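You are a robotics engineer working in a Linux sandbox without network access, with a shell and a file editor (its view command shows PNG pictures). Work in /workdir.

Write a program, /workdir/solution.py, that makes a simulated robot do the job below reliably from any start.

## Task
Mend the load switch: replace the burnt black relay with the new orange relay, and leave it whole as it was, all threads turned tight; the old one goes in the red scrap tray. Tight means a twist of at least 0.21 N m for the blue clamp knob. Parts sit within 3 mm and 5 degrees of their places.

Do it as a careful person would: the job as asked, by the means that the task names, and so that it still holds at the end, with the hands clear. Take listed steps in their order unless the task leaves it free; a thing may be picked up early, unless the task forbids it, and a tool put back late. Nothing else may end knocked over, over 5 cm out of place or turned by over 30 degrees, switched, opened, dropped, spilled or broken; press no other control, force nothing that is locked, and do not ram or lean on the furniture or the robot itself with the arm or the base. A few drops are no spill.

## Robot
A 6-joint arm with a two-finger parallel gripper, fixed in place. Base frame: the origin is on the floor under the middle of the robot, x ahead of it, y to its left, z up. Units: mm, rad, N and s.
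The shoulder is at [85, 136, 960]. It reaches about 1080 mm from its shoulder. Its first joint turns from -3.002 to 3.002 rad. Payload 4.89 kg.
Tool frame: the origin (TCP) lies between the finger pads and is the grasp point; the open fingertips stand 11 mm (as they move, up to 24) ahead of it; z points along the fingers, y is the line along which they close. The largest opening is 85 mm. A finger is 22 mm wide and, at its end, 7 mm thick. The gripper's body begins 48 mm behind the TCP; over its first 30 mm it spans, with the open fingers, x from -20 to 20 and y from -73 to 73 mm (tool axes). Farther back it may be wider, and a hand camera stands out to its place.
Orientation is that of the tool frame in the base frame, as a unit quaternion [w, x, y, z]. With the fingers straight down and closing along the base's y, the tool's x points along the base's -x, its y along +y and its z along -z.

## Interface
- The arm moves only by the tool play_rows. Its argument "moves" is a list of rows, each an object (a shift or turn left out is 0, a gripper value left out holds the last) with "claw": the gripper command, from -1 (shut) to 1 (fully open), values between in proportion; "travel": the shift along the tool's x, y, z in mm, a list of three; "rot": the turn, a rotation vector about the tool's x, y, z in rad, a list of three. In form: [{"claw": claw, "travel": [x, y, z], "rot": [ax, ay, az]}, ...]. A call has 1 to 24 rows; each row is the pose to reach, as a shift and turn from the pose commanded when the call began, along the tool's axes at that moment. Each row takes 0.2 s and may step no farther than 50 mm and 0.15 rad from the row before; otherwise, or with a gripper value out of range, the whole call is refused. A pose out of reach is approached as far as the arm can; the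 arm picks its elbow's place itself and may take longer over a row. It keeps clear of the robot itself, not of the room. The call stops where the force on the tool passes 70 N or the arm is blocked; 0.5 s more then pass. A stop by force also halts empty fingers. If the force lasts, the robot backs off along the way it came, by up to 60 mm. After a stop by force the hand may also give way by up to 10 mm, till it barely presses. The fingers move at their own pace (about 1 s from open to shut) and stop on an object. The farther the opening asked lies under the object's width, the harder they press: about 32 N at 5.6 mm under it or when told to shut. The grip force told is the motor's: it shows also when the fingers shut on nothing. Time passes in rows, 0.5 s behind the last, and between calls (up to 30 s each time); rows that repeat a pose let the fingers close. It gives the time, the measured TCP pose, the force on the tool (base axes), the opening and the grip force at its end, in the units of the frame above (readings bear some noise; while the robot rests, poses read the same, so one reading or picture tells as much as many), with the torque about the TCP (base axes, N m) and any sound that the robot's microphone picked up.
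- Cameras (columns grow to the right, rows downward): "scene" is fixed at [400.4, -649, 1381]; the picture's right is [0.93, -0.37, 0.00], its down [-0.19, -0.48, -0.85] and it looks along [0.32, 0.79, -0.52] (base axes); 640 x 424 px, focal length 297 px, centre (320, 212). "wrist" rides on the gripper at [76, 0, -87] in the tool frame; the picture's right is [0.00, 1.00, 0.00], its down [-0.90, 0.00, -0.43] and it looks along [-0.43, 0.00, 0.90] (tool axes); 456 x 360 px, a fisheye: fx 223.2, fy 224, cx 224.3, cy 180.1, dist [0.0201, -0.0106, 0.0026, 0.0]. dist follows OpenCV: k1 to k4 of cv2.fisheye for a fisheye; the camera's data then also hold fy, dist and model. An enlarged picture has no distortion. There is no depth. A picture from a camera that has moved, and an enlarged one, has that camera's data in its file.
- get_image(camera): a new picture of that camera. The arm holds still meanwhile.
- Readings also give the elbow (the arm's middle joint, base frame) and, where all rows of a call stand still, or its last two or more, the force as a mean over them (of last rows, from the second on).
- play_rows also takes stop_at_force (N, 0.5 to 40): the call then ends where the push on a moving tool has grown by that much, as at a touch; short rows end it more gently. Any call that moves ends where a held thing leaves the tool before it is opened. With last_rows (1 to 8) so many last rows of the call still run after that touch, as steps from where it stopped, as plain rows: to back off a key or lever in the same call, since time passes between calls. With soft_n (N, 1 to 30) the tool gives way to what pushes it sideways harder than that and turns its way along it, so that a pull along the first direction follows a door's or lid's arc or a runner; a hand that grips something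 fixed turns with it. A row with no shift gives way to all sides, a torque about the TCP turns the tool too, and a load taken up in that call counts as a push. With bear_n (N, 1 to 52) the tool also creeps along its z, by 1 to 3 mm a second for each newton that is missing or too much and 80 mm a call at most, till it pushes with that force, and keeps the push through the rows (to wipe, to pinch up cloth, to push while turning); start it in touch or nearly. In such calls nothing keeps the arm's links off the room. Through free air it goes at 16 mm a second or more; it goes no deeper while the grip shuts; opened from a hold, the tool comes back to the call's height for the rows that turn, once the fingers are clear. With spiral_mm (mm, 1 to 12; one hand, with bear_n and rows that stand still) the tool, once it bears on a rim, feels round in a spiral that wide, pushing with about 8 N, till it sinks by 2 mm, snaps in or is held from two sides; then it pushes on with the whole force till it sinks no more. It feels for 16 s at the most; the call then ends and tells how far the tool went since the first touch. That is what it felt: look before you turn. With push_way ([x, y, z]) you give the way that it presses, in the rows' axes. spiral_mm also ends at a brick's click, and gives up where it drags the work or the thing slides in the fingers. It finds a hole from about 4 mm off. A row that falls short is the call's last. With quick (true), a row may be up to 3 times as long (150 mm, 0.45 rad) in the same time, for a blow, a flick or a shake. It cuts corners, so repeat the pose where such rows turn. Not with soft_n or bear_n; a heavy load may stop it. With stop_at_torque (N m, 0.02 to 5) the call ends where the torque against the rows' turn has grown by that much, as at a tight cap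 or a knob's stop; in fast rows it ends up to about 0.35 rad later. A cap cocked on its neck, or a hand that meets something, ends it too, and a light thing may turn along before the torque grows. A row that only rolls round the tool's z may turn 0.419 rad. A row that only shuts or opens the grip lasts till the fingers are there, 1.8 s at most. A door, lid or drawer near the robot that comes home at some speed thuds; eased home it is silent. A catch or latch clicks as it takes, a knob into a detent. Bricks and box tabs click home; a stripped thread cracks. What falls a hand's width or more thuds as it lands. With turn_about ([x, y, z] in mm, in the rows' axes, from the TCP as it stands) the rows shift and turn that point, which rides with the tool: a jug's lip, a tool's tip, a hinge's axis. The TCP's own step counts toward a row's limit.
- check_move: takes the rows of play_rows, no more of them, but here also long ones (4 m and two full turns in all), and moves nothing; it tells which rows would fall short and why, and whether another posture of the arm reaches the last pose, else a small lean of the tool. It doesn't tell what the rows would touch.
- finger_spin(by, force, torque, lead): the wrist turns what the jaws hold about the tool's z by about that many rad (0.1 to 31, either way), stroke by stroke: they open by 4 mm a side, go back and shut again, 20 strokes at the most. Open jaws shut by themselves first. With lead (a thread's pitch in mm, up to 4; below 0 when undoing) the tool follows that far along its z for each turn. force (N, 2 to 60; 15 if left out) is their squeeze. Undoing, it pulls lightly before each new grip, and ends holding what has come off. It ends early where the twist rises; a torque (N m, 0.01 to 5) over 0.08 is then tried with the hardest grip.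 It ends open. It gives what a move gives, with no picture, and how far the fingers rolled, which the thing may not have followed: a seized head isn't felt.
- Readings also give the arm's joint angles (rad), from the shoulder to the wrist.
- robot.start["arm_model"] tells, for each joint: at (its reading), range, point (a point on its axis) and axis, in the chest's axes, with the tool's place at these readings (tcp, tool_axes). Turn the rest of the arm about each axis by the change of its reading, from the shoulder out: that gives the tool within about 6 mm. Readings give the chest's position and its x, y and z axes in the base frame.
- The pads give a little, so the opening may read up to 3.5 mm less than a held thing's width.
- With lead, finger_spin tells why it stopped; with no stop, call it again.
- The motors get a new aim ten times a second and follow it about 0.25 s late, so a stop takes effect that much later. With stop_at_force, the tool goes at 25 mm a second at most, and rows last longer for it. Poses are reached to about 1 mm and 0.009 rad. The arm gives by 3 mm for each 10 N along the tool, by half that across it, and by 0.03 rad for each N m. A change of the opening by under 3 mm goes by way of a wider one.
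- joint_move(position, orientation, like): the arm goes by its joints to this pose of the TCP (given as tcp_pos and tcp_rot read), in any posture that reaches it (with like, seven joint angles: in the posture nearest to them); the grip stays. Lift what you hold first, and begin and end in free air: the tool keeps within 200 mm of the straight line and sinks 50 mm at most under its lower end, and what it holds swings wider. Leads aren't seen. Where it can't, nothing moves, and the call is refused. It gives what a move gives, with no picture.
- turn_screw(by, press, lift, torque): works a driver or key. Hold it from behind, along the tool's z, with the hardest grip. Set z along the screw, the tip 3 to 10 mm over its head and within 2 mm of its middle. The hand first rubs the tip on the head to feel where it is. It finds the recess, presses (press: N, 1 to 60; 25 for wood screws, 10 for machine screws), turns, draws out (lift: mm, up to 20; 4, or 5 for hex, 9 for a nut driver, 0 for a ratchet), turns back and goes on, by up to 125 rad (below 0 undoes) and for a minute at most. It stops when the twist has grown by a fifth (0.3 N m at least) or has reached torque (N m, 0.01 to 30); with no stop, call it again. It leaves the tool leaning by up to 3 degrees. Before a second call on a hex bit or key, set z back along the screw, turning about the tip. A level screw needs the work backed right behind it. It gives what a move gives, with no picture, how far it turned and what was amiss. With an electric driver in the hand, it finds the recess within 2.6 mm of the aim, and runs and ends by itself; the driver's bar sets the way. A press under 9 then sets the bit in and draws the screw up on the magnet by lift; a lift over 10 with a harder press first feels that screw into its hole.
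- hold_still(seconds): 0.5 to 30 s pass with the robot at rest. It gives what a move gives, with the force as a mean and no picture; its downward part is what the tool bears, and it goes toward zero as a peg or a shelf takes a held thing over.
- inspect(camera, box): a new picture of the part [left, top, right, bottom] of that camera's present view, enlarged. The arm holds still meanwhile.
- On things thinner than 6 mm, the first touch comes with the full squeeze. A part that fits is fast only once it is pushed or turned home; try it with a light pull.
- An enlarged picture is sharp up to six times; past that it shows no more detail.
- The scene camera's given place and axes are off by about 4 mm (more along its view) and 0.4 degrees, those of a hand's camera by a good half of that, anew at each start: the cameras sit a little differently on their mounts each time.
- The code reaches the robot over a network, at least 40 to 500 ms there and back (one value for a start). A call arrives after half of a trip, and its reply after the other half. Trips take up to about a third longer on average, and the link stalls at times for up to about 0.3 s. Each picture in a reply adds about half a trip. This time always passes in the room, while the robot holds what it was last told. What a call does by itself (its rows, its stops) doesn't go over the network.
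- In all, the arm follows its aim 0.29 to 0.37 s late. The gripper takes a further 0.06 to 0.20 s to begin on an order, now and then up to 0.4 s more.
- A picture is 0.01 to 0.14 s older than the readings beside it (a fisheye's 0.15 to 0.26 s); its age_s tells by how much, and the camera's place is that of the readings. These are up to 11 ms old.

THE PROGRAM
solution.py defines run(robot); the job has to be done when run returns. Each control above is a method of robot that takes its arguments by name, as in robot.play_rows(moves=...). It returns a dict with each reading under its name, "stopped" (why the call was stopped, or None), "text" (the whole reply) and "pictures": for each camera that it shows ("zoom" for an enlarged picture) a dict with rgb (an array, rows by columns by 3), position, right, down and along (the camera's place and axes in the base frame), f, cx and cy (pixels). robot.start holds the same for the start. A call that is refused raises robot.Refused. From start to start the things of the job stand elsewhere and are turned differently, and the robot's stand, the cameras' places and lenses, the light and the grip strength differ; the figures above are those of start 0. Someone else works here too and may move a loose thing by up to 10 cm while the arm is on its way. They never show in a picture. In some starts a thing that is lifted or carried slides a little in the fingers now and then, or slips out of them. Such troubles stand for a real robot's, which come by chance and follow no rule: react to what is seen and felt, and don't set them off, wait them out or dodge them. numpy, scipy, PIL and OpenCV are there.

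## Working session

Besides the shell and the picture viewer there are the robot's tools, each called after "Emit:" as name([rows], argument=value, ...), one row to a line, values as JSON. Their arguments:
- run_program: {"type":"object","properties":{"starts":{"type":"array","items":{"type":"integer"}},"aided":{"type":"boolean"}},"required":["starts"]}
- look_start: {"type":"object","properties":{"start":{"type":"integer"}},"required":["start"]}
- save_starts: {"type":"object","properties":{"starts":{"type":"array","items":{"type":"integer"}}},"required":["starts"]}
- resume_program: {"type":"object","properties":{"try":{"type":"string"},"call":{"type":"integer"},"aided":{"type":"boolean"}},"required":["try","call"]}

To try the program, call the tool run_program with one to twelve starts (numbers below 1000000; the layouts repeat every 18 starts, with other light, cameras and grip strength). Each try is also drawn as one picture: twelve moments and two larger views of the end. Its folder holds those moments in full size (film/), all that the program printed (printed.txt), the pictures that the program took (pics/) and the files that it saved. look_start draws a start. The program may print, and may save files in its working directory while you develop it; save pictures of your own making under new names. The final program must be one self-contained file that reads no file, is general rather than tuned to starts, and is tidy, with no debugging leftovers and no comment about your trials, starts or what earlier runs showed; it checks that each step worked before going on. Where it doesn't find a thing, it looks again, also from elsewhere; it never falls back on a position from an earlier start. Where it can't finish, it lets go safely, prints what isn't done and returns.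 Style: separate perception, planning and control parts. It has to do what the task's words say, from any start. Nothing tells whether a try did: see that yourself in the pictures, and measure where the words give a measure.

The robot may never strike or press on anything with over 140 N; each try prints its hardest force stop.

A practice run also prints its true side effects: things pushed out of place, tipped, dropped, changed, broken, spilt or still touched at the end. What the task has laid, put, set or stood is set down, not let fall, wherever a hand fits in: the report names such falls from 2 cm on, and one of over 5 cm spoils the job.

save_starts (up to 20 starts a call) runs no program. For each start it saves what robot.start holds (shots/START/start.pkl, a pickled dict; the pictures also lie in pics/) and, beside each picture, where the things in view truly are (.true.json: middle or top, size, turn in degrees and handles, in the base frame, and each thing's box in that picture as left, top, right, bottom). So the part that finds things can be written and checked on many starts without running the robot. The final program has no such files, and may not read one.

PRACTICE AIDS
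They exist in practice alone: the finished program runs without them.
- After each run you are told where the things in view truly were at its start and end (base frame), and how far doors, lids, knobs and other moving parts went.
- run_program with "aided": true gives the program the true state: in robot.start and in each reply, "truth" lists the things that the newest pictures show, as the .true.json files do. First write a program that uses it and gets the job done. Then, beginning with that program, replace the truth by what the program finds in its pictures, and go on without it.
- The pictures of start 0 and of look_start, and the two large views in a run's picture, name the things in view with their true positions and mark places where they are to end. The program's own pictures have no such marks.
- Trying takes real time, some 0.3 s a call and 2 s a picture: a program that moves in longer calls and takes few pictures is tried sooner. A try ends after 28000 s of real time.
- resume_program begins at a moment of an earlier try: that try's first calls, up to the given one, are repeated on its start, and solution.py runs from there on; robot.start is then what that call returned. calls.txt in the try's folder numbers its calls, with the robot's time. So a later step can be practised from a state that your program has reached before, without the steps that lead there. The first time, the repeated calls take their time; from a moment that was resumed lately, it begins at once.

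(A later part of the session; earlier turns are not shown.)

```bash
cd /workdir && wc -l src/* dev/*.py && cat src/1_head.py src/2_perception.py
```

```text
  147 src/1_head.py
  372 src/2_perception.py
  162 src/2b_parts.py
  182 src/3_planning.py
  170 src/4_control.py
  404 src/5_job.py
   64 dev/ba.py
   27 dev/ba2.py
   18 dev/ba3.py
   43 dev/base.py
   14 dev/col.py
   22 dev/col2.py
   56 dev/debug.py
   25 dev/dims.py
   37 dev/dims2.py
   18 dev/e1.py
   29 dev/e2.py
   14 dev/e3.py
   20 dev/e4.py
   21 dev/e5.py
   14 dev/e6.py
   16 dev/e7.py
   26 dev/e8.py
   11 dev/e9.py
    8 dev/ed.py
   16 dev/lib.py
   16 dev/mont.py
   18 dev/ortho.py
   14 dev/t1.py
   21 dev/t2.py
   10 dev/t3.py
 2015 total
"""Replace the burnt relay of the load switch and put the switch together again.

Lengths are in mm and angles in rad. A pose is a 4x4 matrix in the base frame unless it
says otherwise. A part's origin is its middle. The switch's origin lies on the bench under
its stud, with x along the clamp bar and y toward the terminal blocks.
"""
from dataclasses import dataclass

import cv2
import numpy as np
from scipy.optimize import least_squares
from scipy.spatial.transform import Rotation


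class Trouble(Exception):
    """A step did not work out."""


class Dropped(Trouble):
    """The held part has left the fingers."""


# ======================================================================================
# Geometry
# ======================================================================================

def frame(point=(0, 0, 0), turn=(0, 0, 0)):
    pose = np.eye(4)
    pose[:3, :3] = Rotation.from_rotvec(turn).as_matrix()
    pose[:3, 3] = point
    return pose


def level(point, yaw=0.0):
    return frame(point, (0, 0, yaw))


def pointing_down(point, yaw):
    """Tool pose with the fingers straight down and the camera on the side of yaw."""
    return level(point, yaw) @ frame(turn=(np.pi, 0, 0))


def place(pose, points):
    return np.asarray(points, float) @ pose[:3, :3].T + pose[:3, 3]


def spot(pose):
    return pose[:3, 3].copy()


def yaw_of(pose):
    return np.arctan2(pose[1, 0], pose[0, 0])


def turn_of(pose):
    return Rotation.from_matrix(pose[:3, :3]).as_rotvec()


def raised(pose, rise):
    return frame((0, 0, rise)) @ pose


def at_height(pose, z):
    return raised(pose, z - pose[2, 3])


def swung(pose, centre, turn):
    """The pose turned about a point, by a rotation vector in base axes."""
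    return frame(centre, turn) @ frame(-np.asarray(centre)) @ pose


def inverse(pose):
    return np.linalg.inv(pose)


def length(vectors):
    return np.linalg.norm(vectors, axis=-1)


def wrap(angle):
    return (angle + np.pi) % (2 * np.pi) - np.pi


def circle(count):
    angles = np.arange(count) * 2 * np.pi / count
    return np.stack([np.cos(angles), np.sin(angles), np.zeros(count)], 1)


def box_corners(size):
    signs = [(x, y, z) for x in (-1, 1) for y in (-1, 1) for z in (-1, 1)]
    return np.array(signs) * np.asarray(size) / 2


# ======================================================================================
# The things of the job
# ======================================================================================

@dataclass(frozen=True)
class Part:
    name: str
    size: tuple
    colour: str = None
    foot: float = 0.0
    bevel: float = 0.0
    is_round: bool = False

    @property
    def height(self):
        return self.size[2]

    @property
    def hull(self):
        if not self.is_round:
            return box_corners(self.size)
        rim = circle(32) * self.size[0] / 2
        return np.vstack([rim + (0, 0, side * self.height / 2) for side in (-1, 1)])

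    @property
    def coloured_hull(self):
        """The hull as it looks: with its bevels and without its dark or narrow foot."""
        corners = self.hull
        if self.bevel:
            corners = np.vstack([corners - np.sign(corners) * (1 - axis) * self.bevel
                                 for axis in np.eye(3)])
        return np.maximum(corners, (-np.inf, -np.inf, self.foot - self.height / 2))


KNOB = Part('knob', (30, 30, 17), 'blue', foot=4.5, is_round=True)
BAR = Part('clamp bar', (174, 18, 10))
NEW_RELAY = Part('new relay', (21, 27, 35), 'orange', foot=6.2, bevel=0.65)
BURNT_RELAY = Part('burnt relay', (21, 27, 35), 'burnt')

BENCH_HEIGHT = 800
HOUSING = (180, 104, 34)
SOCKETS = (-56, -23, 23, 56)
BAR_SEAT, KNOB_SEAT, THREAD_START, STUD_TOP = 69, 79, 85, 91
THREAD_PITCH = 1.0
BAR_HOLES, HOLE_RADIUS = (-80, 0, 80), 3.75
KNOB_BORE = 3.45
SCREW_RADIUS = 2.2
TERMINAL_SCREWS = np.array([(x, 38, 43.2) for x in SOCKETS])
CORNER_SCREWS = np.array([(x, y, 34.5) for x in (-82, 82) for y in (-44, 44)])
SCREWS = np.vstack([TERMINAL_SCREWS, CORNER_SCREWS])
TRAY_FLOOR = 4
CAMERA_MOUNT = np.array([76.0, 0.0, -87.0])


# ======================================================================================
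# Perception
# ======================================================================================

# Hue, its tolerance (degrees) and least saturation, each in shade and in glare.
COLOURS = {
    'blue': ((218, 215), (22, 22), (0.45, 0.3)),
    'green': ((128, 128), (35, 35), (0.28, 0.2)),
    'red': ((357, 359), (13, 13), (0.45, 0.3)),
    'orange': ((29, 36), (15, 22), (0.55, 0.1)),
}


def white_balance(rgb):
    """Channel gains that make the greys of a wide picture neutral."""
    pixels = rgb.reshape(-1, 3).astype(float)
    mean = pixels.mean(1)
    greys = pixels[(mean > 40) & (mean < 220) & (np.ptp(pixels, axis=1) < 0.35 * mean)]
    if len(greys) < 100:
        return np.ones(3)
    return 1 / np.median(greys / greys.mean(1, keepdims=True), 0)


class View:
    """A white-balanced picture and the camera that took it."""

    def __init__(self, picture, gains, tool=None, offset=(0, 0, 0)):
        rgb = picture['rgb'].astype(np.float32)
        unclipped = np.clip((255 - rgb.max(2, keepdims=True)) / 40, 0, 1)
        self.rgb = (rgb * (1 + (gains - 1) * unclipped)).astype(np.float32)
        self.size = np.array(rgb.shape[1::-1])
        self.focal = np.array([picture['f'], picture.get('fy', picture['f'])], float)
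        self.centre = np.array([picture['cx'], picture['cy']], float)
        self.dist = picture['dist'] if picture.get('model') == 'fisheye' else None
        self.tool = tool
        self.given = frame(np.asarray(picture['position']) - offset)
        self.given[:3, :3] = np.stack([picture[axis] for axis in ('right', 'down', 'along')], 1)
        self.camera = self.given
        self.masks = {}

    def remount(self, error):
        """Allow for the hand camera's mounting error, a shift and a turn in tool axes."""
        axes = self.tool[:3, :3]
        turned = swung(self.given, spot(self.given), axes @ error[3:])
        self.camera = frame(axes @ error[:3]) @ turned
        return self

    def _distort(self, angle):
        return angle * (1 + sum(k * angle ** (2 * i + 2) for i, k in enumerate(self.dist)))

    def project(self, points):
        local = (np.asarray(points, float) - self.camera[:3, 3]) @ self.camera[:3, :3]
        flat, depth = local[..., :2], local[..., 2:]
        if self.dist is None:
            return self.centre + self.focal * flat / np.maximum(depth, 1e-3)
        radius = np.maximum(length(flat)[..., None], 1e-9)
        angle = np.minimum(np.arctan2(radius, depth), 1.6)
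        return self.centre + self.focal * flat / radius * self._distort(angle)

    def on_level(self, pixels, z):
        """Where the pixels' rays meet the height z."""
        flat = (np.asarray(pixels, float) - self.centre) / self.focal
        depth = np.ones_like(flat[..., :1])
        if self.dist is not None:
            angle = radius = np.maximum(length(flat)[..., None], 1e-9)
            for _ in range(4):
                angle = angle + radius - self._distort(angle)
            flat, depth = flat / radius * np.sin(angle), np.cos(angle)
        rays = np.concatenate([flat, depth], -1) @ self.camera[:3, :3].T
        origin = spot(self.camera)
        return origin + rays * (z - origin[2]) / np.minimum(rays[..., 2:], -1e-3)

    def shows(self, pixels, margin=0):
        return np.all((pixels >= margin) & (pixels <= self.size - 1 - margin), -1)

    def mask(self, colour):
        if colour not in self.masks:
            smooth = cv2.GaussianBlur(self.rgb, (0, 0), 0.7)
            h, s, v = cv2.split(cv2.cvtColor(smooth, cv2.COLOR_RGB2HSV))
            hue, tolerance, saturation = (np.interp(v, (150, 235), ends) for ends in COLOURS[colour])
            fits = (abs((h - hue + 180) % 360 - 180) < tolerance) & (s > saturation) & (s * v > 22)
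            self.masks[colour] = fits.astype(np.float32)
        return self.masks[colour]

    def share(self, colour, points):
        """The share of the points that are seen in this colour."""
        pixels = self.project(points).reshape(1, -1, 2)
        return float((sample(self.mask(colour), pixels) * self.shows(pixels)).mean())

    def blobs(self, colour, least=6):
        """Convex outlines, in pixels, of the patches of this colour."""
        contours, _ = cv2.findContours(self.mask(colour).astype(np.uint8), cv2.RETR_EXTERNAL,
                                       cv2.CHAIN_APPROX_SIMPLE)
        hulls = [cv2.convexHull(contour)[:, 0].astype(np.float32) for contour in contours]
        return [hull for hull in hulls if cv2.contourArea(hull) >= least]


def sample(image, pixels):
    return cv2.remap(image, pixels.astype(np.float32), None, cv2.INTER_LINEAR,
                     borderMode=cv2.BORDER_REPLICATE)


def plane_grid(pose, span, scale):
    """Points on the pose's xy plane out to span, scale of them per mm."""
    half = int(span * scale)
    x, y = np.meshgrid(*[np.arange(-half, half + 1) / scale] * 2)
    return place(pose, np.stack([x, y, np.zeros_like(x)], -1))


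def middle(polygon):
    moments = cv2.moments(polygon)
    return np.array([moments['m10'], moments['m01']]) / max(moments['m00'], 1e-9)


def summit(values):
    """Offset of a parabola's top from the middle one of three values."""
    left, centre, right = values
    return np.clip(0.5 * (left - right) / np.minimum(left - 2 * centre + right, -1e-9), -1, 1)


# ---- Flat outlines -------------------------------------------------------------------

def ring(radius, count=48):
    """Points and normals of a circle."""
    return circle(count) * radius, circle(count)


def rectangle(size, spacing):
    """Points and normals of a rectangle."""
    half, pieces = np.array([size[0], size[1], 0]) / 2, []
    for axis in (0, 1):
        for side in (-1, 1):
            normal, run = side * np.eye(3)[axis], np.eye(3)[1 - axis]
            steps = np.arange(1 - half[1 - axis], half[1 - axis] - 0.9, spacing)
            pieces.append((normal * half + steps[:, None] * run, np.tile(normal, (len(steps), 1))))
    return joined(pieces)


def joined(outlines):
    return tuple(np.vstack(column) for column in zip(*outlines))


def bar_outline():
    """Points and normals of the bar's top face and its holes, about that face's middle."""
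    points, normals = ring(HOLE_RADIUS, 32)
    return joined([rectangle(BAR.size, 1.0)] + [(points + (x, 0, 0), normals) for x in BAR_HOLES])


def edge_field(view, grid):
    """Edge directions over a grid of points as doubled angles, alike for weak and strong edges."""
    pixels = view.project(grid)
    image = cv2.GaussianBlur(np.sqrt(sample(view.rgb, pixels) + 4), (0, 0), 1.2)
    gradient = (cv2.Sobel(image, -1, 1, 0) + 1j * cv2.Sobel(image, -1, 0, 1)) / 8
    field = (gradient ** 2).sum(-1) * view.shows(pixels)
    field /= abs(field) + 0.02
    return np.dstack([field.real, field.imag]).astype(np.float32)


def match_outline(view, pose, outline, span, scale, turns=(0.0,)):
    """Slide and turn a flat outline over the pose's plane. Gives a score up to 1 and the pose."""
    points, normals = outline
    half = int(length(points).max() * scale) + 7
    field = edge_field(view, plane_grid(pose, span + half / scale, scale))
    best = (0.0, pose)
    for turn in turns:
        cells = place(level((0, 0, 0), turn), points)[:, :2] * scale + half
        doubled = 2 * (np.arctan2(normals[:, 1], normals[:, 0]) + turn)
        template = np.zeros((2 * half + 1, 2 * half + 1, 2), np.float32)
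        np.add.at(template, tuple(np.rint(cells).astype(int).T[::-1]),
                  np.stack([np.cos(doubled), np.sin(doubled)], 1) / len(points))
        scores = cv2.matchTemplate(field, cv2.GaussianBlur(template, (0, 0), 1.3), cv2.TM_CCORR)
        row, column = np.add(np.unravel_index(scores[1:-1, 1:-1].argmax(),
                                              np.subtract(scores.shape, 2)), 1)
        if scores[row, column] > best[0]:
            cell = np.array([column + summit(scores[row, column - 1:column + 2]),
                             row + summit(scores[row - 1:row + 2, column])])
            shift = (cell - (len(scores) - 1) / 2) / scale
            best = (float(scores[row, column]), pose @ level((*shift, 0), turn))
    return best


# ---- Fitting poses to edges ----------------------------------------------------------

def solve_pose(start, axes, spread, misfit):
    """The pose near start with the least robust misfit; spread is the prior in the given axes."""
    def moved(step):
        step = step * spread
        return frame(axes @ step[:3]) @ swung(start, spot(start), axes @ step[3:])

    def residuals(step):
        errors = misfit(moved(step))
        return np.concatenate([np.sign(errors) * np.sqrt(np.log1p(errors ** 2)), step])

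    return moved(least_squares(residuals, np.zeros(6), max_nfev=25).x)


def silhouette(view, pose, hull, spacing=5):
    """Points of a convex body on its outline in the picture, and the outline's normals."""
    pixels = view.project(place(pose, hull))
    order = cv2.convexHull(pixels.astype(np.float32), returnPoints=False).ravel()
    points, normals = [], []
    for a, b in zip(order, np.roll(order, -1)):
        run = pixels[b] - pixels[a]
        count = int(np.clip(length(run) / spacing, 1, 80))
        normal = np.array([run[1], -run[0]]) / max(length(run), 1e-9)
        points.append(hull[a] + (np.arange(count)[:, None] + 0.5) / count * (hull[b] - hull[a]))
        normals.append(np.tile(normal * np.sign(normal @ (pixels[a] - pixels.mean(0))), (count, 1)))
    return np.vstack(points), np.vstack(normals)


def top_edges(view, pose, part):
    """Points and normals of the edges of the part's top that do not lie on its silhouette."""
    if part is BAR:
        return bar_outline()
    points, normals = (ring(part.size[0] / 2 - 0.3, 64) if part.is_round
                       else rectangle(np.subtract(part.size, part.bevel), 1.0))
    sight = place(inverse(pose), spot(view.camera)) - points
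    sight /= length(sight)[:, None]
    creased = ((sight * normals).sum(1) > 0.25) & (sight[:, 2] > 0.3)
    edges = [(points[creased], normals[creased])]
    return joined(edges + [ring(KNOB_BORE, 24)] * bool(part.is_round and sight[0, 2] > 0.5))


def visible_edges(view, pose, part):
    """Points on the edges by which the part is fitted, and their normals in the picture."""
    points, normals = top_edges(view, pose, part)
    points = points + (0, 0, (part.height - part.bevel) / 2)
    run = (view.project(place(pose, points + np.cross(normals, (0, 0, 0.1))))
           - view.project(place(pose, points)))
    top = (points, run[:, ::-1] * (1, -1) / np.maximum(length(run), 1e-9)[:, None])
    return top if part is BAR else joined([top, silhouette(view, pose, part.coloured_hull)])


def find_edges(view, pixels, normals, reach, colour):
    """The best edge along each normal: its pixel, and whether there is one."""
    offsets = np.arange(-reach - 1, reach + 1.1, 0.5)
    lines = pixels[:, None] + offsets[:, None] * normals[:, None]
    across = normals[:, None]
    smooth = cv2.GaussianBlur(view.rgb, (0, 0), 1.0)
    step = length(sample(smooth, lines + 0.75 * across) - sample(smooth, lines - 0.75 * across))
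    merit = np.sqrt(step) * np.exp(-0.7 * (offsets / reach) ** 2) * view.shows(lines, 2)
    merit[:, 1:-1] *= (step[:, 1:-1] >= np.maximum(step[:, :-2], step[:, 2:])) & (step[:, 1:-1] > 5)
    if colour:
        merit *= sample(view.mask(colour), lines - 4 * across)
        merit *= 1 - 0.6 * sample(view.mask(colour), lines + 4 * across)
    rows, best = np.arange(len(pixels)), merit[:, 1:-1].argmax(1) + 1
    shift = offsets[best] + 0.5 * summit([step[rows, best + i] for i in (-1, 0, 1)])
    return pixels + shift[:, None] * normals, merit[rows, best] > 0.5


def fit_part(view, part, guess, axes, spread, reaches=(16, 8, 4, 3), start=None, hidden=None):
    """Fit the part's edges to the picture. Gives the share of edges found and the pose."""
    pose, support = guess if start is None else start, 0.0
    for reach in reaches:
        points, normals = visible_edges(view, pose, part)
        if hidden:
            shown = ~hidden(place(pose, points))
            points, normals = points[shown], normals[shown]
        edges, found = find_edges(view, view.project(place(pose, points)), normals, reach,
                                  part.colour)
        if found.sum() < 10:
            return 0.0, guess

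        def misfit(trial):
            errors = ((view.project(place(trial, points)) - edges) * normals).sum(1)
            return errors[found] / max(reach / 3, 1)

        pose = solve_pose(guess, axes, spread, misfit)
        support = (abs(misfit(pose)) < 1.5).sum() / len(points)
    return support, pose


# ---- The switch ----------------------------------------------------------------------

def switch_hints(view):
    """Places in a far picture where something knob-like stands among orange, likeliest first."""
    hints = []
    for blob in view.blobs('blue', 2):
        rim = view.on_level(blob, BENCH_HEIGHT + THREAD_START)
        centre = rim.mean(0)
        if length(rim - centre).max() < 60 and length(centre[:2]) < 1150:
            around = plane_grid(level(centre - (0, 0, 30)), 65, 0.5)
            orange = view.share('orange', around)
            if orange > 0.01:
                hints.append((min(orange, 0.1) + view.share('red', plane_grid(
                    at_height(level(centre), BENCH_HEIGHT), 300, 0.1)), centre))
    return [centre for _, centre in sorted(hints, key=lambda hint: -hint[0])]


def socket_colours(view, switch):
    """For each socket, how much of a relay's top there looks orange beside the bar."""
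    strips = np.array([(x, y, BAR_SEAT - 1) for x in range(-7, 8, 2) for y in (-11.5, 11.5)])
    return np.array([view.share('orange', place(switch, strips + (x, 0, 0))) for x in SOCKETS])


def spot_switch(view, bench):
    """Rough pose of the switch from its row of green terminals, or None."""
    greens = [view.on_level(middle(blob), bench + TERMINAL_SCREWS[0, 2])
              for blob in sorted(view.blobs('green'), key=cv2.contourArea)[-20:]]
    tops = (TERMINAL_SCREWS[:, None] + circle(8) * 4).reshape(-1, 3)
    knob = circle(8) * 9 + (0, 0, KNOB_SEAT + KNOB.height)
    best, least = None, 1.0
    for first in greens:
        for second in greens:
            for i, j in zip(*np.triu_indices(len(SOCKETS), 1)):
                run = second - first
                if abs(length(run) - (SOCKETS[j] - SOCKETS[i])) > 4:
                    continue
                pose = (level((first + second) / 2, np.arctan2(run[1], run[0]))
                        @ frame(-TERMINAL_SCREWS[[i, j]].mean(0)))
                green = view.share('green', place(pose, tops))
                others = socket_colours(view, pose).mean() + view.share('blue', place(pose, knob))
                score = green + min(others, 1.0) + 0.001 * length(run)
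                if green > 0.45 and score > least:
                    best, least = pose, score
    return best


def find_screws(view, switch, span):
    """The switch's screws that are seen: their places on the switch, and their pixels."""
    points, pixels = [], []
    for screw in SCREWS:
        guess = switch @ frame(screw)
        if view.shows(view.project(spot(guess)), 8):
            score, found = match_outline(view, guess, ring(SCREW_RADIUS, 96), span, 8)
            if score > 0.42:
                points.append(screw)
                pixels.append(view.project(spot(found)))
    return np.reshape(points, (-1, 3)), np.reshape(pixels, (-1, 2))


def fit_switch(view, guess):
    """The switch's pose on the bench from the screws near their guessed places, or None."""
    points, pixels = find_screws(view, guess, 6)
    if len(points) < 3:
        return None

    def misfit(pose):
        return (view.project(place(pose, points)) - pixels).ravel() / 0.7

    pose = solve_pose(guess, np.eye(3), np.array([20, 20, 0.01, 1e-5, 1e-5, 0.2]), misfit)
    good = length(misfit(pose).reshape(-1, 2)) < 2.5
    if good.sum() < max(3, 0.6 * len(points)):
        return None
    return pose


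def calibrate(views, guess):
    """The switch's pose and the hand camera's mounting error from views from several sides."""
    sightings = [find_screws(view, guess, 7) for view in views]
    if sum(len(points) >= 4 for points, _ in sightings) < 3:
        raise Trouble('too few of the switch\'s screws are seen')
    spread = np.array([20, 20, 2, 0.2, 2, 2, 2, 0.004, 0.004, 0.004])

    def unpack(step):
        values = step * spread
        return guess @ level(values[:3], values[3]), values[4:]

    def misfit(step):
        pose, error = unpack(step)
        return np.concatenate([(view.remount(error).project(place(pose, points)) - pixels).ravel()
                               for view, (points, pixels) in zip(views, sightings)]) / 0.3

    step = np.zeros(len(spread))
    for loss in ('soft_l1', 'cauchy'):
        step = least_squares(lambda step: np.concatenate([misfit(step), step]), step,
                             loss=loss, f_scale=2).x
    if np.percentile(abs(misfit(step)), 75) > 3:
        raise Trouble('the views of the switch do not agree')
    return unpack(step)
```

```bash
cd /workdir && cat src/2b_parts.py
```

```text
# ---- Loose parts ---------------------------------------------------------------------

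RESTING_SPREAD = np.array([30, 30, 2, 1e-5, 1e-5, 0.5])
HELD_SPREAD = np.array([4, 0.7, 2, 0.004, 0.05, 0.006])


def resting_turns(part):
    """The ways in which the part can rest on a level surface, upright first."""
    turns = [(0, 0, 0), (np.pi / 2, 0, 0)]
    if not part.is_round:
        turns += [(0, np.pi / 2, 0)] + [(np.pi, 0, 0)] * (part.foot > 0)
    return [frame(turn=turn) for turn in turns]


def underside(part, pose):
    return place(pose, part.hull)[:, 2].min()


def is_upright(part, pose):
    return pose[2, 2] > 0.97


def overlap(view, part, pose, blob):
    """Shared area over joint area of the part's outline and a blob."""
    outline = cv2.convexHull(view.project(place(pose, part.coloured_hull)).astype(np.float32))
    shared, _ = cv2.intersectConvexConvex(outline, blob)
    return shared / max(cv2.contourArea(outline) + cv2.contourArea(blob) - shared, 1e-9)


def resting_guesses(view, part, blob, floor):
    """For each way to rest on the floor, the overlap and the pose that best explain a blob."""
    guesses, centre = [], middle(blob)
    for rest in resting_turns(part):
        z = floor - underside(part, rest)
        point, trials = view.on_level(centre, z), []
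        for yaw in np.arange(0, np.pi if abs(rest[2, 2]) > 0.5 else 2 * np.pi, np.pi / 15):
            pixels = view.project(place(level(point, yaw) @ rest, part.coloured_hull))
            shown = view.on_level(middle(cv2.convexHull(pixels.astype(np.float32))), z)
            pose = level(2 * point - shown, yaw) @ rest
            trials.append((overlap(view, part, pose, blob), pose))
        guesses.append(max(trials, key=lambda trial: trial[0]))
    return guesses


def candidates(view, part, switch):
    """Blobs that may be the loose part, each with the height of what it would rest on."""
    found = []
    for blob in view.blobs(part.colour, 25):
        floor = switch[2, 3]
        on_housing = place(inverse(switch), view.on_level(middle(blob), floor + HOUSING[2] + 12))
        if np.all(abs(on_housing[:2]) < np.array(HOUSING[:2]) / 2):
            floor += HOUSING[2]
        rim = view.on_level(blob, floor + 12).astype(np.float32)
        in_row = place(inverse(switch), view.on_level(middle(blob), switch[2, 3] + 55))
        seated = part.colour == 'orange' and abs(in_row[0]) < 72 and abs(in_row[1]) < 17
        if 250 < cv2.contourArea(rim[:, :2].copy()) < 3200 and not seated:
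            found.append((blob, floor))
    return found


def spot_part(view, part, switch):
    """Rough poses of what may be the loose part in a wide picture, likeliest first."""
    guesses = [max(resting_guesses(view, part, blob, floor), key=lambda guess: guess[0])
               for blob, floor in candidates(view, part, switch)]
    guesses = [(score * view.share(part.colour, place(pose, part.hull * 0.6)), pose)
               for score, pose in guesses]
    return [pose for score, pose in sorted(guesses, key=lambda guess: -guess[0]) if score > 0.4]


def fit_resting(view, part, switch):
    """The pose of a coloured part that rests somewhere in a close picture, or None."""
    best, least = None, 1.3
    for blob, floor in candidates(view, part, switch):
        for score, guess in resting_guesses(view, part, blob, floor):
            if score > 0.55:
                support, pose = fit_part(view, part, guess, np.eye(3), RESTING_SPREAD)
                merit = support + overlap(view, part, pose, blob) + 0.05 * is_upright(part, pose)
                if merit > least:
                    best, least = pose, merit
    return best


def find_bar(view, guess, span, turn):
    """The pose of a bar that lies flat within span and turn of the guess, or None."""
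    to_top = frame((0, 0, BAR.height / 2))
    turns = np.arange(-turn, turn + 1e-6, 0.02)
    score, top = match_outline(view, guess @ to_top, bar_outline(), span, 1, turns)
    if score < 0.1:
        return None
    support, pose = fit_part(view, BAR, top @ inverse(to_top), np.eye(3), RESTING_SPREAD, (5, 3, 2))
    return pose if support > 0.55 else None


def fit_held(view, part, grip, gap):
    """The held part's pose in the tool frame, sought about the earlier one. None if unclear."""
    def in_pads(points):
        x, y, z = place(inverse(view.tool), points).T
        return (abs(x) < 12) & (abs(y) > gap / 2 - 1) & (z < 25)

    guess, axes = view.tool @ grip, view.tool[:3, :3]
    reaches = (8, 4, 2, 2) if part is BAR else (16, 8, 4, 3)
    best, least = None, 0.5
    for x, z, pitch in ((0, 0, 0), (0, 5, 0), (4, 0, 0), (-4, 0, 0), (0, 0, 0.12), (0, 0, -0.12)):
        start = frame(axes @ (x, 0, z)) @ swung(guess, spot(view.tool), axes[:, 1] * pitch)
        support, pose = fit_part(view, part, guess, axes, HELD_SPREAD, reaches, start, in_pads)
        if support > least:
            best, least = inverse(view.tool) @ pose, support + 0.03
        if support > 0.8:
            break
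    return best


# ---- The bench -----------------------------------------------------------------------

class RoomMap:
    """For points on the bench, the distance to the rim of a free area."""

    SCALE, SPAN = 0.5, 420

    def __init__(self, pose, free):
        self.pose = pose
        self.distance = cv2.distanceTransform(free.astype(np.uint8), cv2.DIST_L2, 5) / self.SCALE

    def __call__(self, points):
        cells = (place(inverse(self.pose), points)[..., :2] + self.SPAN) * self.SCALE
        return sample(self.distance, cells.reshape(1, -1, 2)).reshape(cells.shape[:-1])


def bare_bench(view, switch):
    """Map of the bare bench between the switch's back and the bench's front edge."""
    grid = plane_grid(switch, RoomMap.SPAN, RoomMap.SCALE)
    x, y, _ = np.moveaxis(place(inverse(switch), grid), -1, 0)
    pixels = view.project(grid)
    shade = cv2.GaussianBlur(np.log(sample(view.rgb, pixels) + 30), (0, 0), 0.8)
    slope = np.hypot(cv2.Sobel(shade, -1, 1, 0), cv2.Sobel(shade, -1, 0, 1)).max(2) / 8
    free = (slope < 0.07) & (np.ptp(shade, axis=2) < 0.2) & view.shows(pixels, 3)
    free &= (y < HOUSING[1] / 2) & ((abs(x) > HOUSING[0] / 2) | (y < -HOUSING[1] / 2))
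    faint_edges = (slope > 0.025) & (y < -HOUSING[1] / 2 - 25) & (y > -230)
    lines = cv2.HoughLines(faint_edges.astype(np.uint8), 1, np.pi / 720, 120)
    if lines is not None:
        offset, angle = lines.reshape(-1, 2)[0]
        rows, columns = np.indices(free.shape)
        side = columns * np.cos(angle) + rows * np.sin(angle) - offset
        free &= side * side[len(side) // 2, len(side) // 2] > 0
    return RoomMap(switch, free)


def red_tray(view, switch):
    """Points on the scrap tray's floor and their distances from its rim, or None."""
    floor = raised(switch, TRAY_FLOOR)
    grid = plane_grid(floor, RoomMap.SPAN, RoomMap.SCALE)
    pixels = view.project(grid)
    red = (sample(view.mask('red'), pixels) > 0.5) & view.shows(pixels)
    contours, _ = cv2.findContours(red.astype(np.uint8), cv2.RETR_EXTERNAL, cv2.CHAIN_APPROX_SIMPLE)
    contours = [c for c in contours if 5000 < cv2.contourArea(c) / RoomMap.SCALE ** 2 < 24000]
    if not contours:
        return None
    inside = cv2.fillConvexPoly(np.zeros(red.shape, np.uint8),
                                cv2.convexHull(max(contours, key=cv2.contourArea)), 1) > 0
    return grid[inside], RoomMap(floor, inside).distance[inside]
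```

```bash
cd /workdir && cat src/3_planning.py src/4_control.py
```

```text
# ======================================================================================
# Planning
# ======================================================================================

FINGERTIP = 23.5
GRIP_DEPTH = {KNOB: 13.5, BAR: 8.0, NEW_RELAY: 20.0, BURNT_RELAY: 20.0}
FINGER_ROOM = 9.0


class Reach:
    """The arm's kinematics: which tool poses it reaches, and which way the wrist must roll."""

    MARGIN = np.array([0.05, 0.05, 0.0, 0.2, 0.05, 0.05, 0.05])

    def __init__(self, start):
        model = start['arm_model']
        chest = frame(start['chest position'])
        chest[:3, :3] = np.transpose(start['chest axes'])
        tool = frame(model['tcp'])
        tool[:3, :3] = np.transpose(model['tool_axes'])
        self.home, self.tool = np.array(model['at']), chest @ tool
        self.limits = np.array(model['range'])
        self.points = place(chest, model['point'])
        self.axes = np.array(model['axis']) @ chest[:3, :3].T

    def _forward(self, angles):
        chain, points, axes = np.eye(4), [], []
        for point, axis, angle in zip(self.points, self.axes, angles - self.home):
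            points.append(place(chain, point))
            axes.append(chain[:3, :3] @ axis)
            chain = chain @ swung(np.eye(4), point, axis * angle)
        tool = chain @ self.tool
        return tool, np.hstack([np.cross(axes, spot(tool) - points) / 500, axes]).T

    def bearing(self, point):
        """Direction from the robot's first axis to a point."""
        return np.arctan2(*(point - self.points[0])[1::-1])

    def solve(self, goal):
        """Joint angles for the pose in the arm's present posture, or None."""
        angles = self.home.copy()
        swivel = wrap(self.bearing(spot(goal)) - self.bearing(spot(self.tool)))
        angles[0] += swivel
        angles[-1] += wrap(yaw_of(self.tool) + swivel - yaw_of(goal))
        for _ in range(20):
            tool, jacobian = self._forward(angles)
            error = np.concatenate([(spot(goal) - spot(tool)) / 500, turn_of(goal @ inverse(tool))])
            if length(error) < 1e-3:
                angles[-1] = wrap(angles[-1])
                low, high = self.limits[:, 0] + self.MARGIN, self.limits[:, 1] - self.MARGIN
                return angles if np.all((angles >= low) & (angles <= high)) else None
            step = jacobian.T @ np.linalg.solve(jacobian @ jacobian.T + 1e-4 * np.eye(6), error)
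            angles += step / max(1, abs(step).max() / 0.4)
        return None

    def allows(self, *poses):
        return all(self.solve(pose) is not None for pose in poses)

    def nearest(self, pose, lowest):
        """The pose, brought down to lowest and then toward the robot until it is in reach."""
        for _ in range(40):
            for yaw in (0, 0.25, -0.25):
                if self.allows(pose @ level((0, 0, 0), yaw)):
                    return pose @ level((0, 0, 0), yaw)
            inward = -level((0, 0, 0), self.bearing(spot(pose)))[:3, 0] * 10
            pose = frame(inward + (0, 0, max(-10, min(0, lowest - pose[2, 3])))) @ pose
        raise Trouble('a viewpoint is out of reach')

    def legs(self, start, angles, goal):
        """Poses on the way to the goal, between which the wrist rolls the way that is free."""
        final = self.solve(goal)
        if final is None:
            raise Trouble('a pose is out of reach')
        relative = inverse(start) @ goal
        roll = np.arctan2(relative[1, 0] - relative[0, 1], relative[0, 0] + relative[1, 1])
        needed = (final[-1] - angles[-1]) - (final[0] - angles[0])
        roll = needed + wrap(roll - needed)
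        lean = turn_of(relative @ level((0, 0, 0), -roll))
        count = int(max((abs(roll) + length(lean)) / 2.5, length(spot(relative)) / 700)) + 1
        return [start @ frame(spot(relative) * part, lean * part) @ level((0, 0, 0), roll * part)
                for part in np.arange(1, count + 1) / count]


def hand_points(gap):
    """Points on the outside of the fingers, the gripper's body and the camera, in the tool frame."""
    half = gap / 2
    profile = ((11, half, FINGERTIP), (11, half + 8, FINGERTIP), (11, half + 10, -10),
               (14, half + 24, -22), (20, 50, -48), (20, 73, -48))
    hand = [(i * x, j * y, z) for x, y, z in profile for i in (-1, 0, 1) for j in (-1, 1)]
    return np.array(hand + [(x, y, -65) for x in (55, 78, 100) for y in (-22, 0, 22)])


def switch_blocks(switch):
    """The switch as obstacles, each a pose and a size."""
    return [(switch @ frame((0, y, size[2] / 2)), size) for y, size in (
        (0, HOUSING), (38, (132, 14, 44)), (0, (140, 32, BAR_SEAT)),
        (0, (BAR.size[0], BAR.size[1], THREAD_START)), (0, (30, 30, KNOB_SEAT + KNOB.height)))]


def clearance(points, blocks):
    """Least distance of the points from the blocks."""
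    return min((abs(place(inverse(pose), points)) - np.array(size) / 2).max(1).min()
               for pose, size in blocks)


def width_across(part, pose, tool):
    return np.ptp(place(inverse(tool) @ pose, part.hull)[:, 1])


def grasp_from_above(part, pose, yaw):
    """Tool pose for gripping the part where it lies, the fingertips just off what it rests on."""
    heights = place(pose, part.hull)[:, 2]
    tips = max(heights.max() - GRIP_DEPTH[part], heights.min() + 2)
    return pointing_down((*pose[:2, 3], tips + FINGERTIP), yaw)


def grasp_yaws(part, pose):
    """Tool headings at which the fingers meet flat sides of the part, the fitting ones first."""
    if part.is_round and abs(pose[2, 2]) > 0.7:
        return [np.arange(0, 2 * np.pi, np.pi / 12)]
    groups = []
    for axis in (2,) if part.is_round else (1, 0):
        if abs(pose[2, axis]) < 0.5 and part.size[axis] < 60:
            groups.append(np.arctan2(pose[1, axis], pose[0, axis]) + np.array([-1, 1]) * np.pi / 2)
    return groups


def plan_grasp(part, pose, reach, blocks, liked_yaw, hover):
    """A grasp from above that is in reach and keeps the hand off the obstacles."""
    for yaws in grasp_yaws(part, pose):
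        options = []
        for yaw in yaws:
            tool = grasp_from_above(part, pose, yaw)
            gap = width_across(part, pose, tool) + FINGER_ROOM
            room = clearance(place(tool, hand_points(gap)), blocks)
            if room > 1:
                options.append((abs(wrap(yaw - liked_yaw)) - min(room, 10) / 4, tool))
        for _, tool in sorted(options, key=lambda option: option[0]):
            if reach.allows(tool, at_height(tool, hover)):
                return tool
    raise Trouble(f'the fingers cannot get at the {part.name}')


def plan_parking(part, switch, room, blocks, reach, yaw, hover, liked):
    """A pose on the bare bench for the part, near the liked point, with room for the hand."""
    along = np.linspace(-1, 1, 15)[:, None] * (part.size[0] - part.size[1]) / 2 * (1, 0, 0)
    points = place(switch, [(x, y, part.height / 2) for x in range(-240, 241, 8)
                            for y in range(-160, 41, 4)])
    spare = np.array([room(points + shift).ravel() for shift in place(level((0, 0, 0), yaw), along)]
                     ).min(0) - part.size[1] / 2
    cost = length((points - liked)[:, :2]) - 8 * np.minimum(spare, 32)
    for index in [i for i in np.argsort(cost) if spare[i] > 10][:400]:
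        pose = level(points[index], yaw)
        tool = grasp_from_above(part, pose, yaw)
        body = place(pose, np.vstack([along + corner for corner in part.hull.clip(-15, 15)]))
        hand = place(tool, hand_points(part.size[1] + 2 * FINGER_ROOM))
        if (clearance(hand, blocks) > 8 and clearance(body, blocks) > 18
                and reach.allows(tool, at_height(tool, hover))):
            return pose
    raise Trouble(f'there is no free place for the {part.name}')


def plan_scrapping(tray, reach, yaw, hover):
    """A pose for the burnt relay well inside the tray and in reach."""
    points, room = tray
    order = [i for i in np.argsort(-room) if room[i] > 28]
    for index in order[:1] + order[1::12]:
        pose = level(points[index] + (0, 0, BURNT_RELAY.height / 2), yaw)
        tool = grasp_from_above(BURNT_RELAY, pose, yaw)
        if reach.allows(at_height(tool, hover), tool):
            return pose
    raise Trouble('the scrap tray is out of reach')


def tool_for(part, target, grip, liked_yaw):
    """Tool pose that brings the held part to the target, using the part's symmetry."""
    tool = target @ inverse(grip)
    off = wrap(liked_yaw - yaw_of(tool))
    turn = off if part.is_round else np.pi * round(off / np.pi)
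    return target @ level((0, 0, 0), turn) @ inverse(grip)


# ======================================================================================
# Control
# ======================================================================================

def tool_pose(reply):
    w, x, y, z = reply['tcp_rot']
    return frame(reply['tcp_pos'], Rotation.from_quat([x, y, z, w]).as_rotvec())


def claw_for(gap):
    return float(np.clip(gap / 42.5 - 1, -1, 1))


class Arm:
    """Moves in base-frame poses. It keeps track of the commanded pose and checks each arrival."""

    MOST_ROWS = 24
    ROLL_ROW = 0.4

    def __init__(self, robot):
        self.robot = robot
        self.reach = Reach(robot.start)
        self._read(robot.start)
        self.aim = self.pose

    def _read(self, reply):
        self.reply = reply
        self.pose = tool_pose(reply)
        self.angles = np.array(reply['joint angles'])
        self.gap = reply['finger_gap']
        self.force = np.array(reply['force'])

    def _play(self, rows, end, **options):
        """Play rows that lead to the pose end. True if a stop that was asked for ended them."""
        try:
            self._read(self.robot.play_rows(moves=rows, **options))
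        except self.robot.Refused as refusal:
            raise Trouble(f'a move was refused: {refusal}')
        stopped = self.reply['stopped']
        self.aim = end
        if stopped or 'bear_n' in options or not self.is_at(end, 2.5, 0.02):
            self.aim = self.pose
        if stopped and 'left the tool' in stopped:
            raise Dropped('the part slipped out of the fingers')
        if stopped and not options:
            raise Trouble(f'the arm was stopped: {stopped}')
        if not stopped and 'bear_n' not in options and not self.is_at(end, 20, 0.1):
            raise Trouble('the arm fell short of its aim')
        return bool(stopped)

    def is_at(self, pose, distance, angle):
        miss = inverse(pose) @ self.pose
        return length(spot(miss)) < distance and length(turn_of(miss)) < angle

    def _line(self, goal, step, rest, gap=None, **options):
        while True:
            way = inverse(self.aim) @ goal
            shift, turn = spot(way), turn_of(way)
            count = int(np.ceil(max(length(shift) / step, length(turn) / 0.14, 1e-6)))
            last = count + rest <= self.MOST_ROWS
            parts = ([*np.arange(1, count + 1) / count] + [1] * rest if last
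                     else np.arange(1, min(count, self.MOST_ROWS + 1)) / count)
            rows = [dict(travel=(shift * part).tolist(), rot=(turn * part).tolist())
                    for part in parts]
            if gap is not None:
                rows[0]['claw'] = claw_for(gap)
            if self._play(rows, self.aim @ frame(shift * parts[-1], turn * parts[-1]), **options):
                return True
            if last:
                return False

    def move(self, goal, step=35, rest=2, gap=None):
        """Go straight to the pose through free air."""
        legs = self.reach.legs(self.aim, self.angles, goal)
        for leg in legs:
            self._line(leg, step, rest if leg is legs[-1] else 0, gap)
        if not self.is_at(goal, 4, 0.03):
            self._line(goal, 10, 2)
        if not self.is_at(goal, 4, 0.03):
            raise Trouble('the arm fell short of its aim')

    def settle(self, goal, tolerance=0.7):
        """Trim the pose sideways until the readings agree with the goal."""
        for _ in range(2):
            if self.is_at(at_height(goal, self.pose[2, 3]), tolerance, 0.008):
                break
            self.aim = frame((spot(self.pose) - spot(self.aim)) * 0.7) @ self.aim
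            self._line(goal, 5, 2)

    def orbit(self, centre, angle, sink):
        """Turn clockwise about the upright axis through the centre, sinking meanwhile."""
        count = int(abs(angle) / 2.5) + 1
        for _ in range(count):
            poses = [inverse(self.aim) @ raised(swung(self.aim, centre, (0, 0, -angle * part)),
                                                -sink * part)
                     for part in np.linspace(0, 1 / count, 19)[1:]]
            self._play([dict(travel=spot(pose).tolist(), rot=turn_of(pose).tolist())
                        for pose in poses], self.aim @ poses[-1])

    def feel(self, goal, step, force=4):
        """Go slowly toward the pose. True if something was touched on the way."""
        return self._line(goal, step, 0, stop_at_force=force)

    def bear(self, force, spiral=None):
        """Push straight down with this force, feeling round for a hole if a spiral is given."""
        options = dict(bear_n=force, push_way=(-self.aim[2, :3]).tolist())
        if spiral:
            options['spiral_mm'] = spiral
        self._play([dict(travel=[0, 0, 0])] * 6, self.aim, **options)

    def open(self, gap):
        self._play([dict(claw=claw_for(gap))], self.aim)

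    def shut(self):
        """Shut the fingers and give the width of what is between them."""
        self._play([dict(claw=-1), dict(claw=-1)], self.aim)
        return self.gap

    def roll_room(self, way):
        """How far the wrist can still roll that way (+1 is clockwise from above)."""
        return max(way * (self.reach.limits[-1, int(way > 0)] - self.angles[-1]) - 0.2, 0.0)

    def roll(self, angle, advance=0.0, row=ROLL_ROW, **options):
        """Roll about the tool's z while advancing along it. True if a stop ended it."""
        count = int(np.ceil(max(abs(angle) / row, 1e-6)))
        rows = [dict(travel=[0, 0, advance * part], rot=[0, 0, angle * part])
                for part in [*np.arange(1, count + 1) / count, 1]]
        return self._play(rows, self.aim @ level((0, 0, advance), angle), **options)

    def twist(self):
        """The torque about the vertical that the tool puts on what it holds, clockwise."""
        readings = [self.reply['moment'][2]]
        for _ in range(4):
            self._read(self.robot.hold_still(seconds=0.5))
            readings.append(self.reply['moment'][2])
        return float(np.median(readings))


class Eye:
    """The hand camera, with its place tied to the arm's own readings."""

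    def __init__(self, robot, arm):
        self.robot, self.arm = robot, arm
        picture = robot.start['pictures']['wrist']
        self.gains = white_balance(picture['rgb'])
        self.first = View(picture, self.gains, arm.pose)
        self.offsets = [picture['position'] - place(arm.pose, CAMERA_MOUNT)]
        self.mount_error = np.zeros(6)

    def _view(self, reply):
        picture = next(iter(reply['pictures'].values()))
        tool = self.arm.pose
        self.offsets.append(picture['position'] - place(tool, CAMERA_MOUNT))
        offset = np.median(self.offsets, 0)
        tool = frame(self.offsets[-1] - offset) @ tool
        return View(picture, self.gains, tool, offset).remount(self.mount_error)

    def wide(self):
        return self._view(self.robot.get_image(camera='wrist'))

    def zoom(self, points, margin=8):
        """An enlarged picture of the points."""
        pixels = self.first.project(place(self.first.tool @ inverse(self.arm.pose), points))
        low, high = pixels.min(0), pixels.max(0)
        half = np.minimum(max((high - low).max() / 2 + margin, 38), self.first.size / 2)
        centre = np.clip((low + high) / 2, half, self.first.size - half)
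        box = [int(value) for value in (*(centre - half), *(centre + half))]
        return self._view(self.robot.inspect(camera='wrist', box=box))
```

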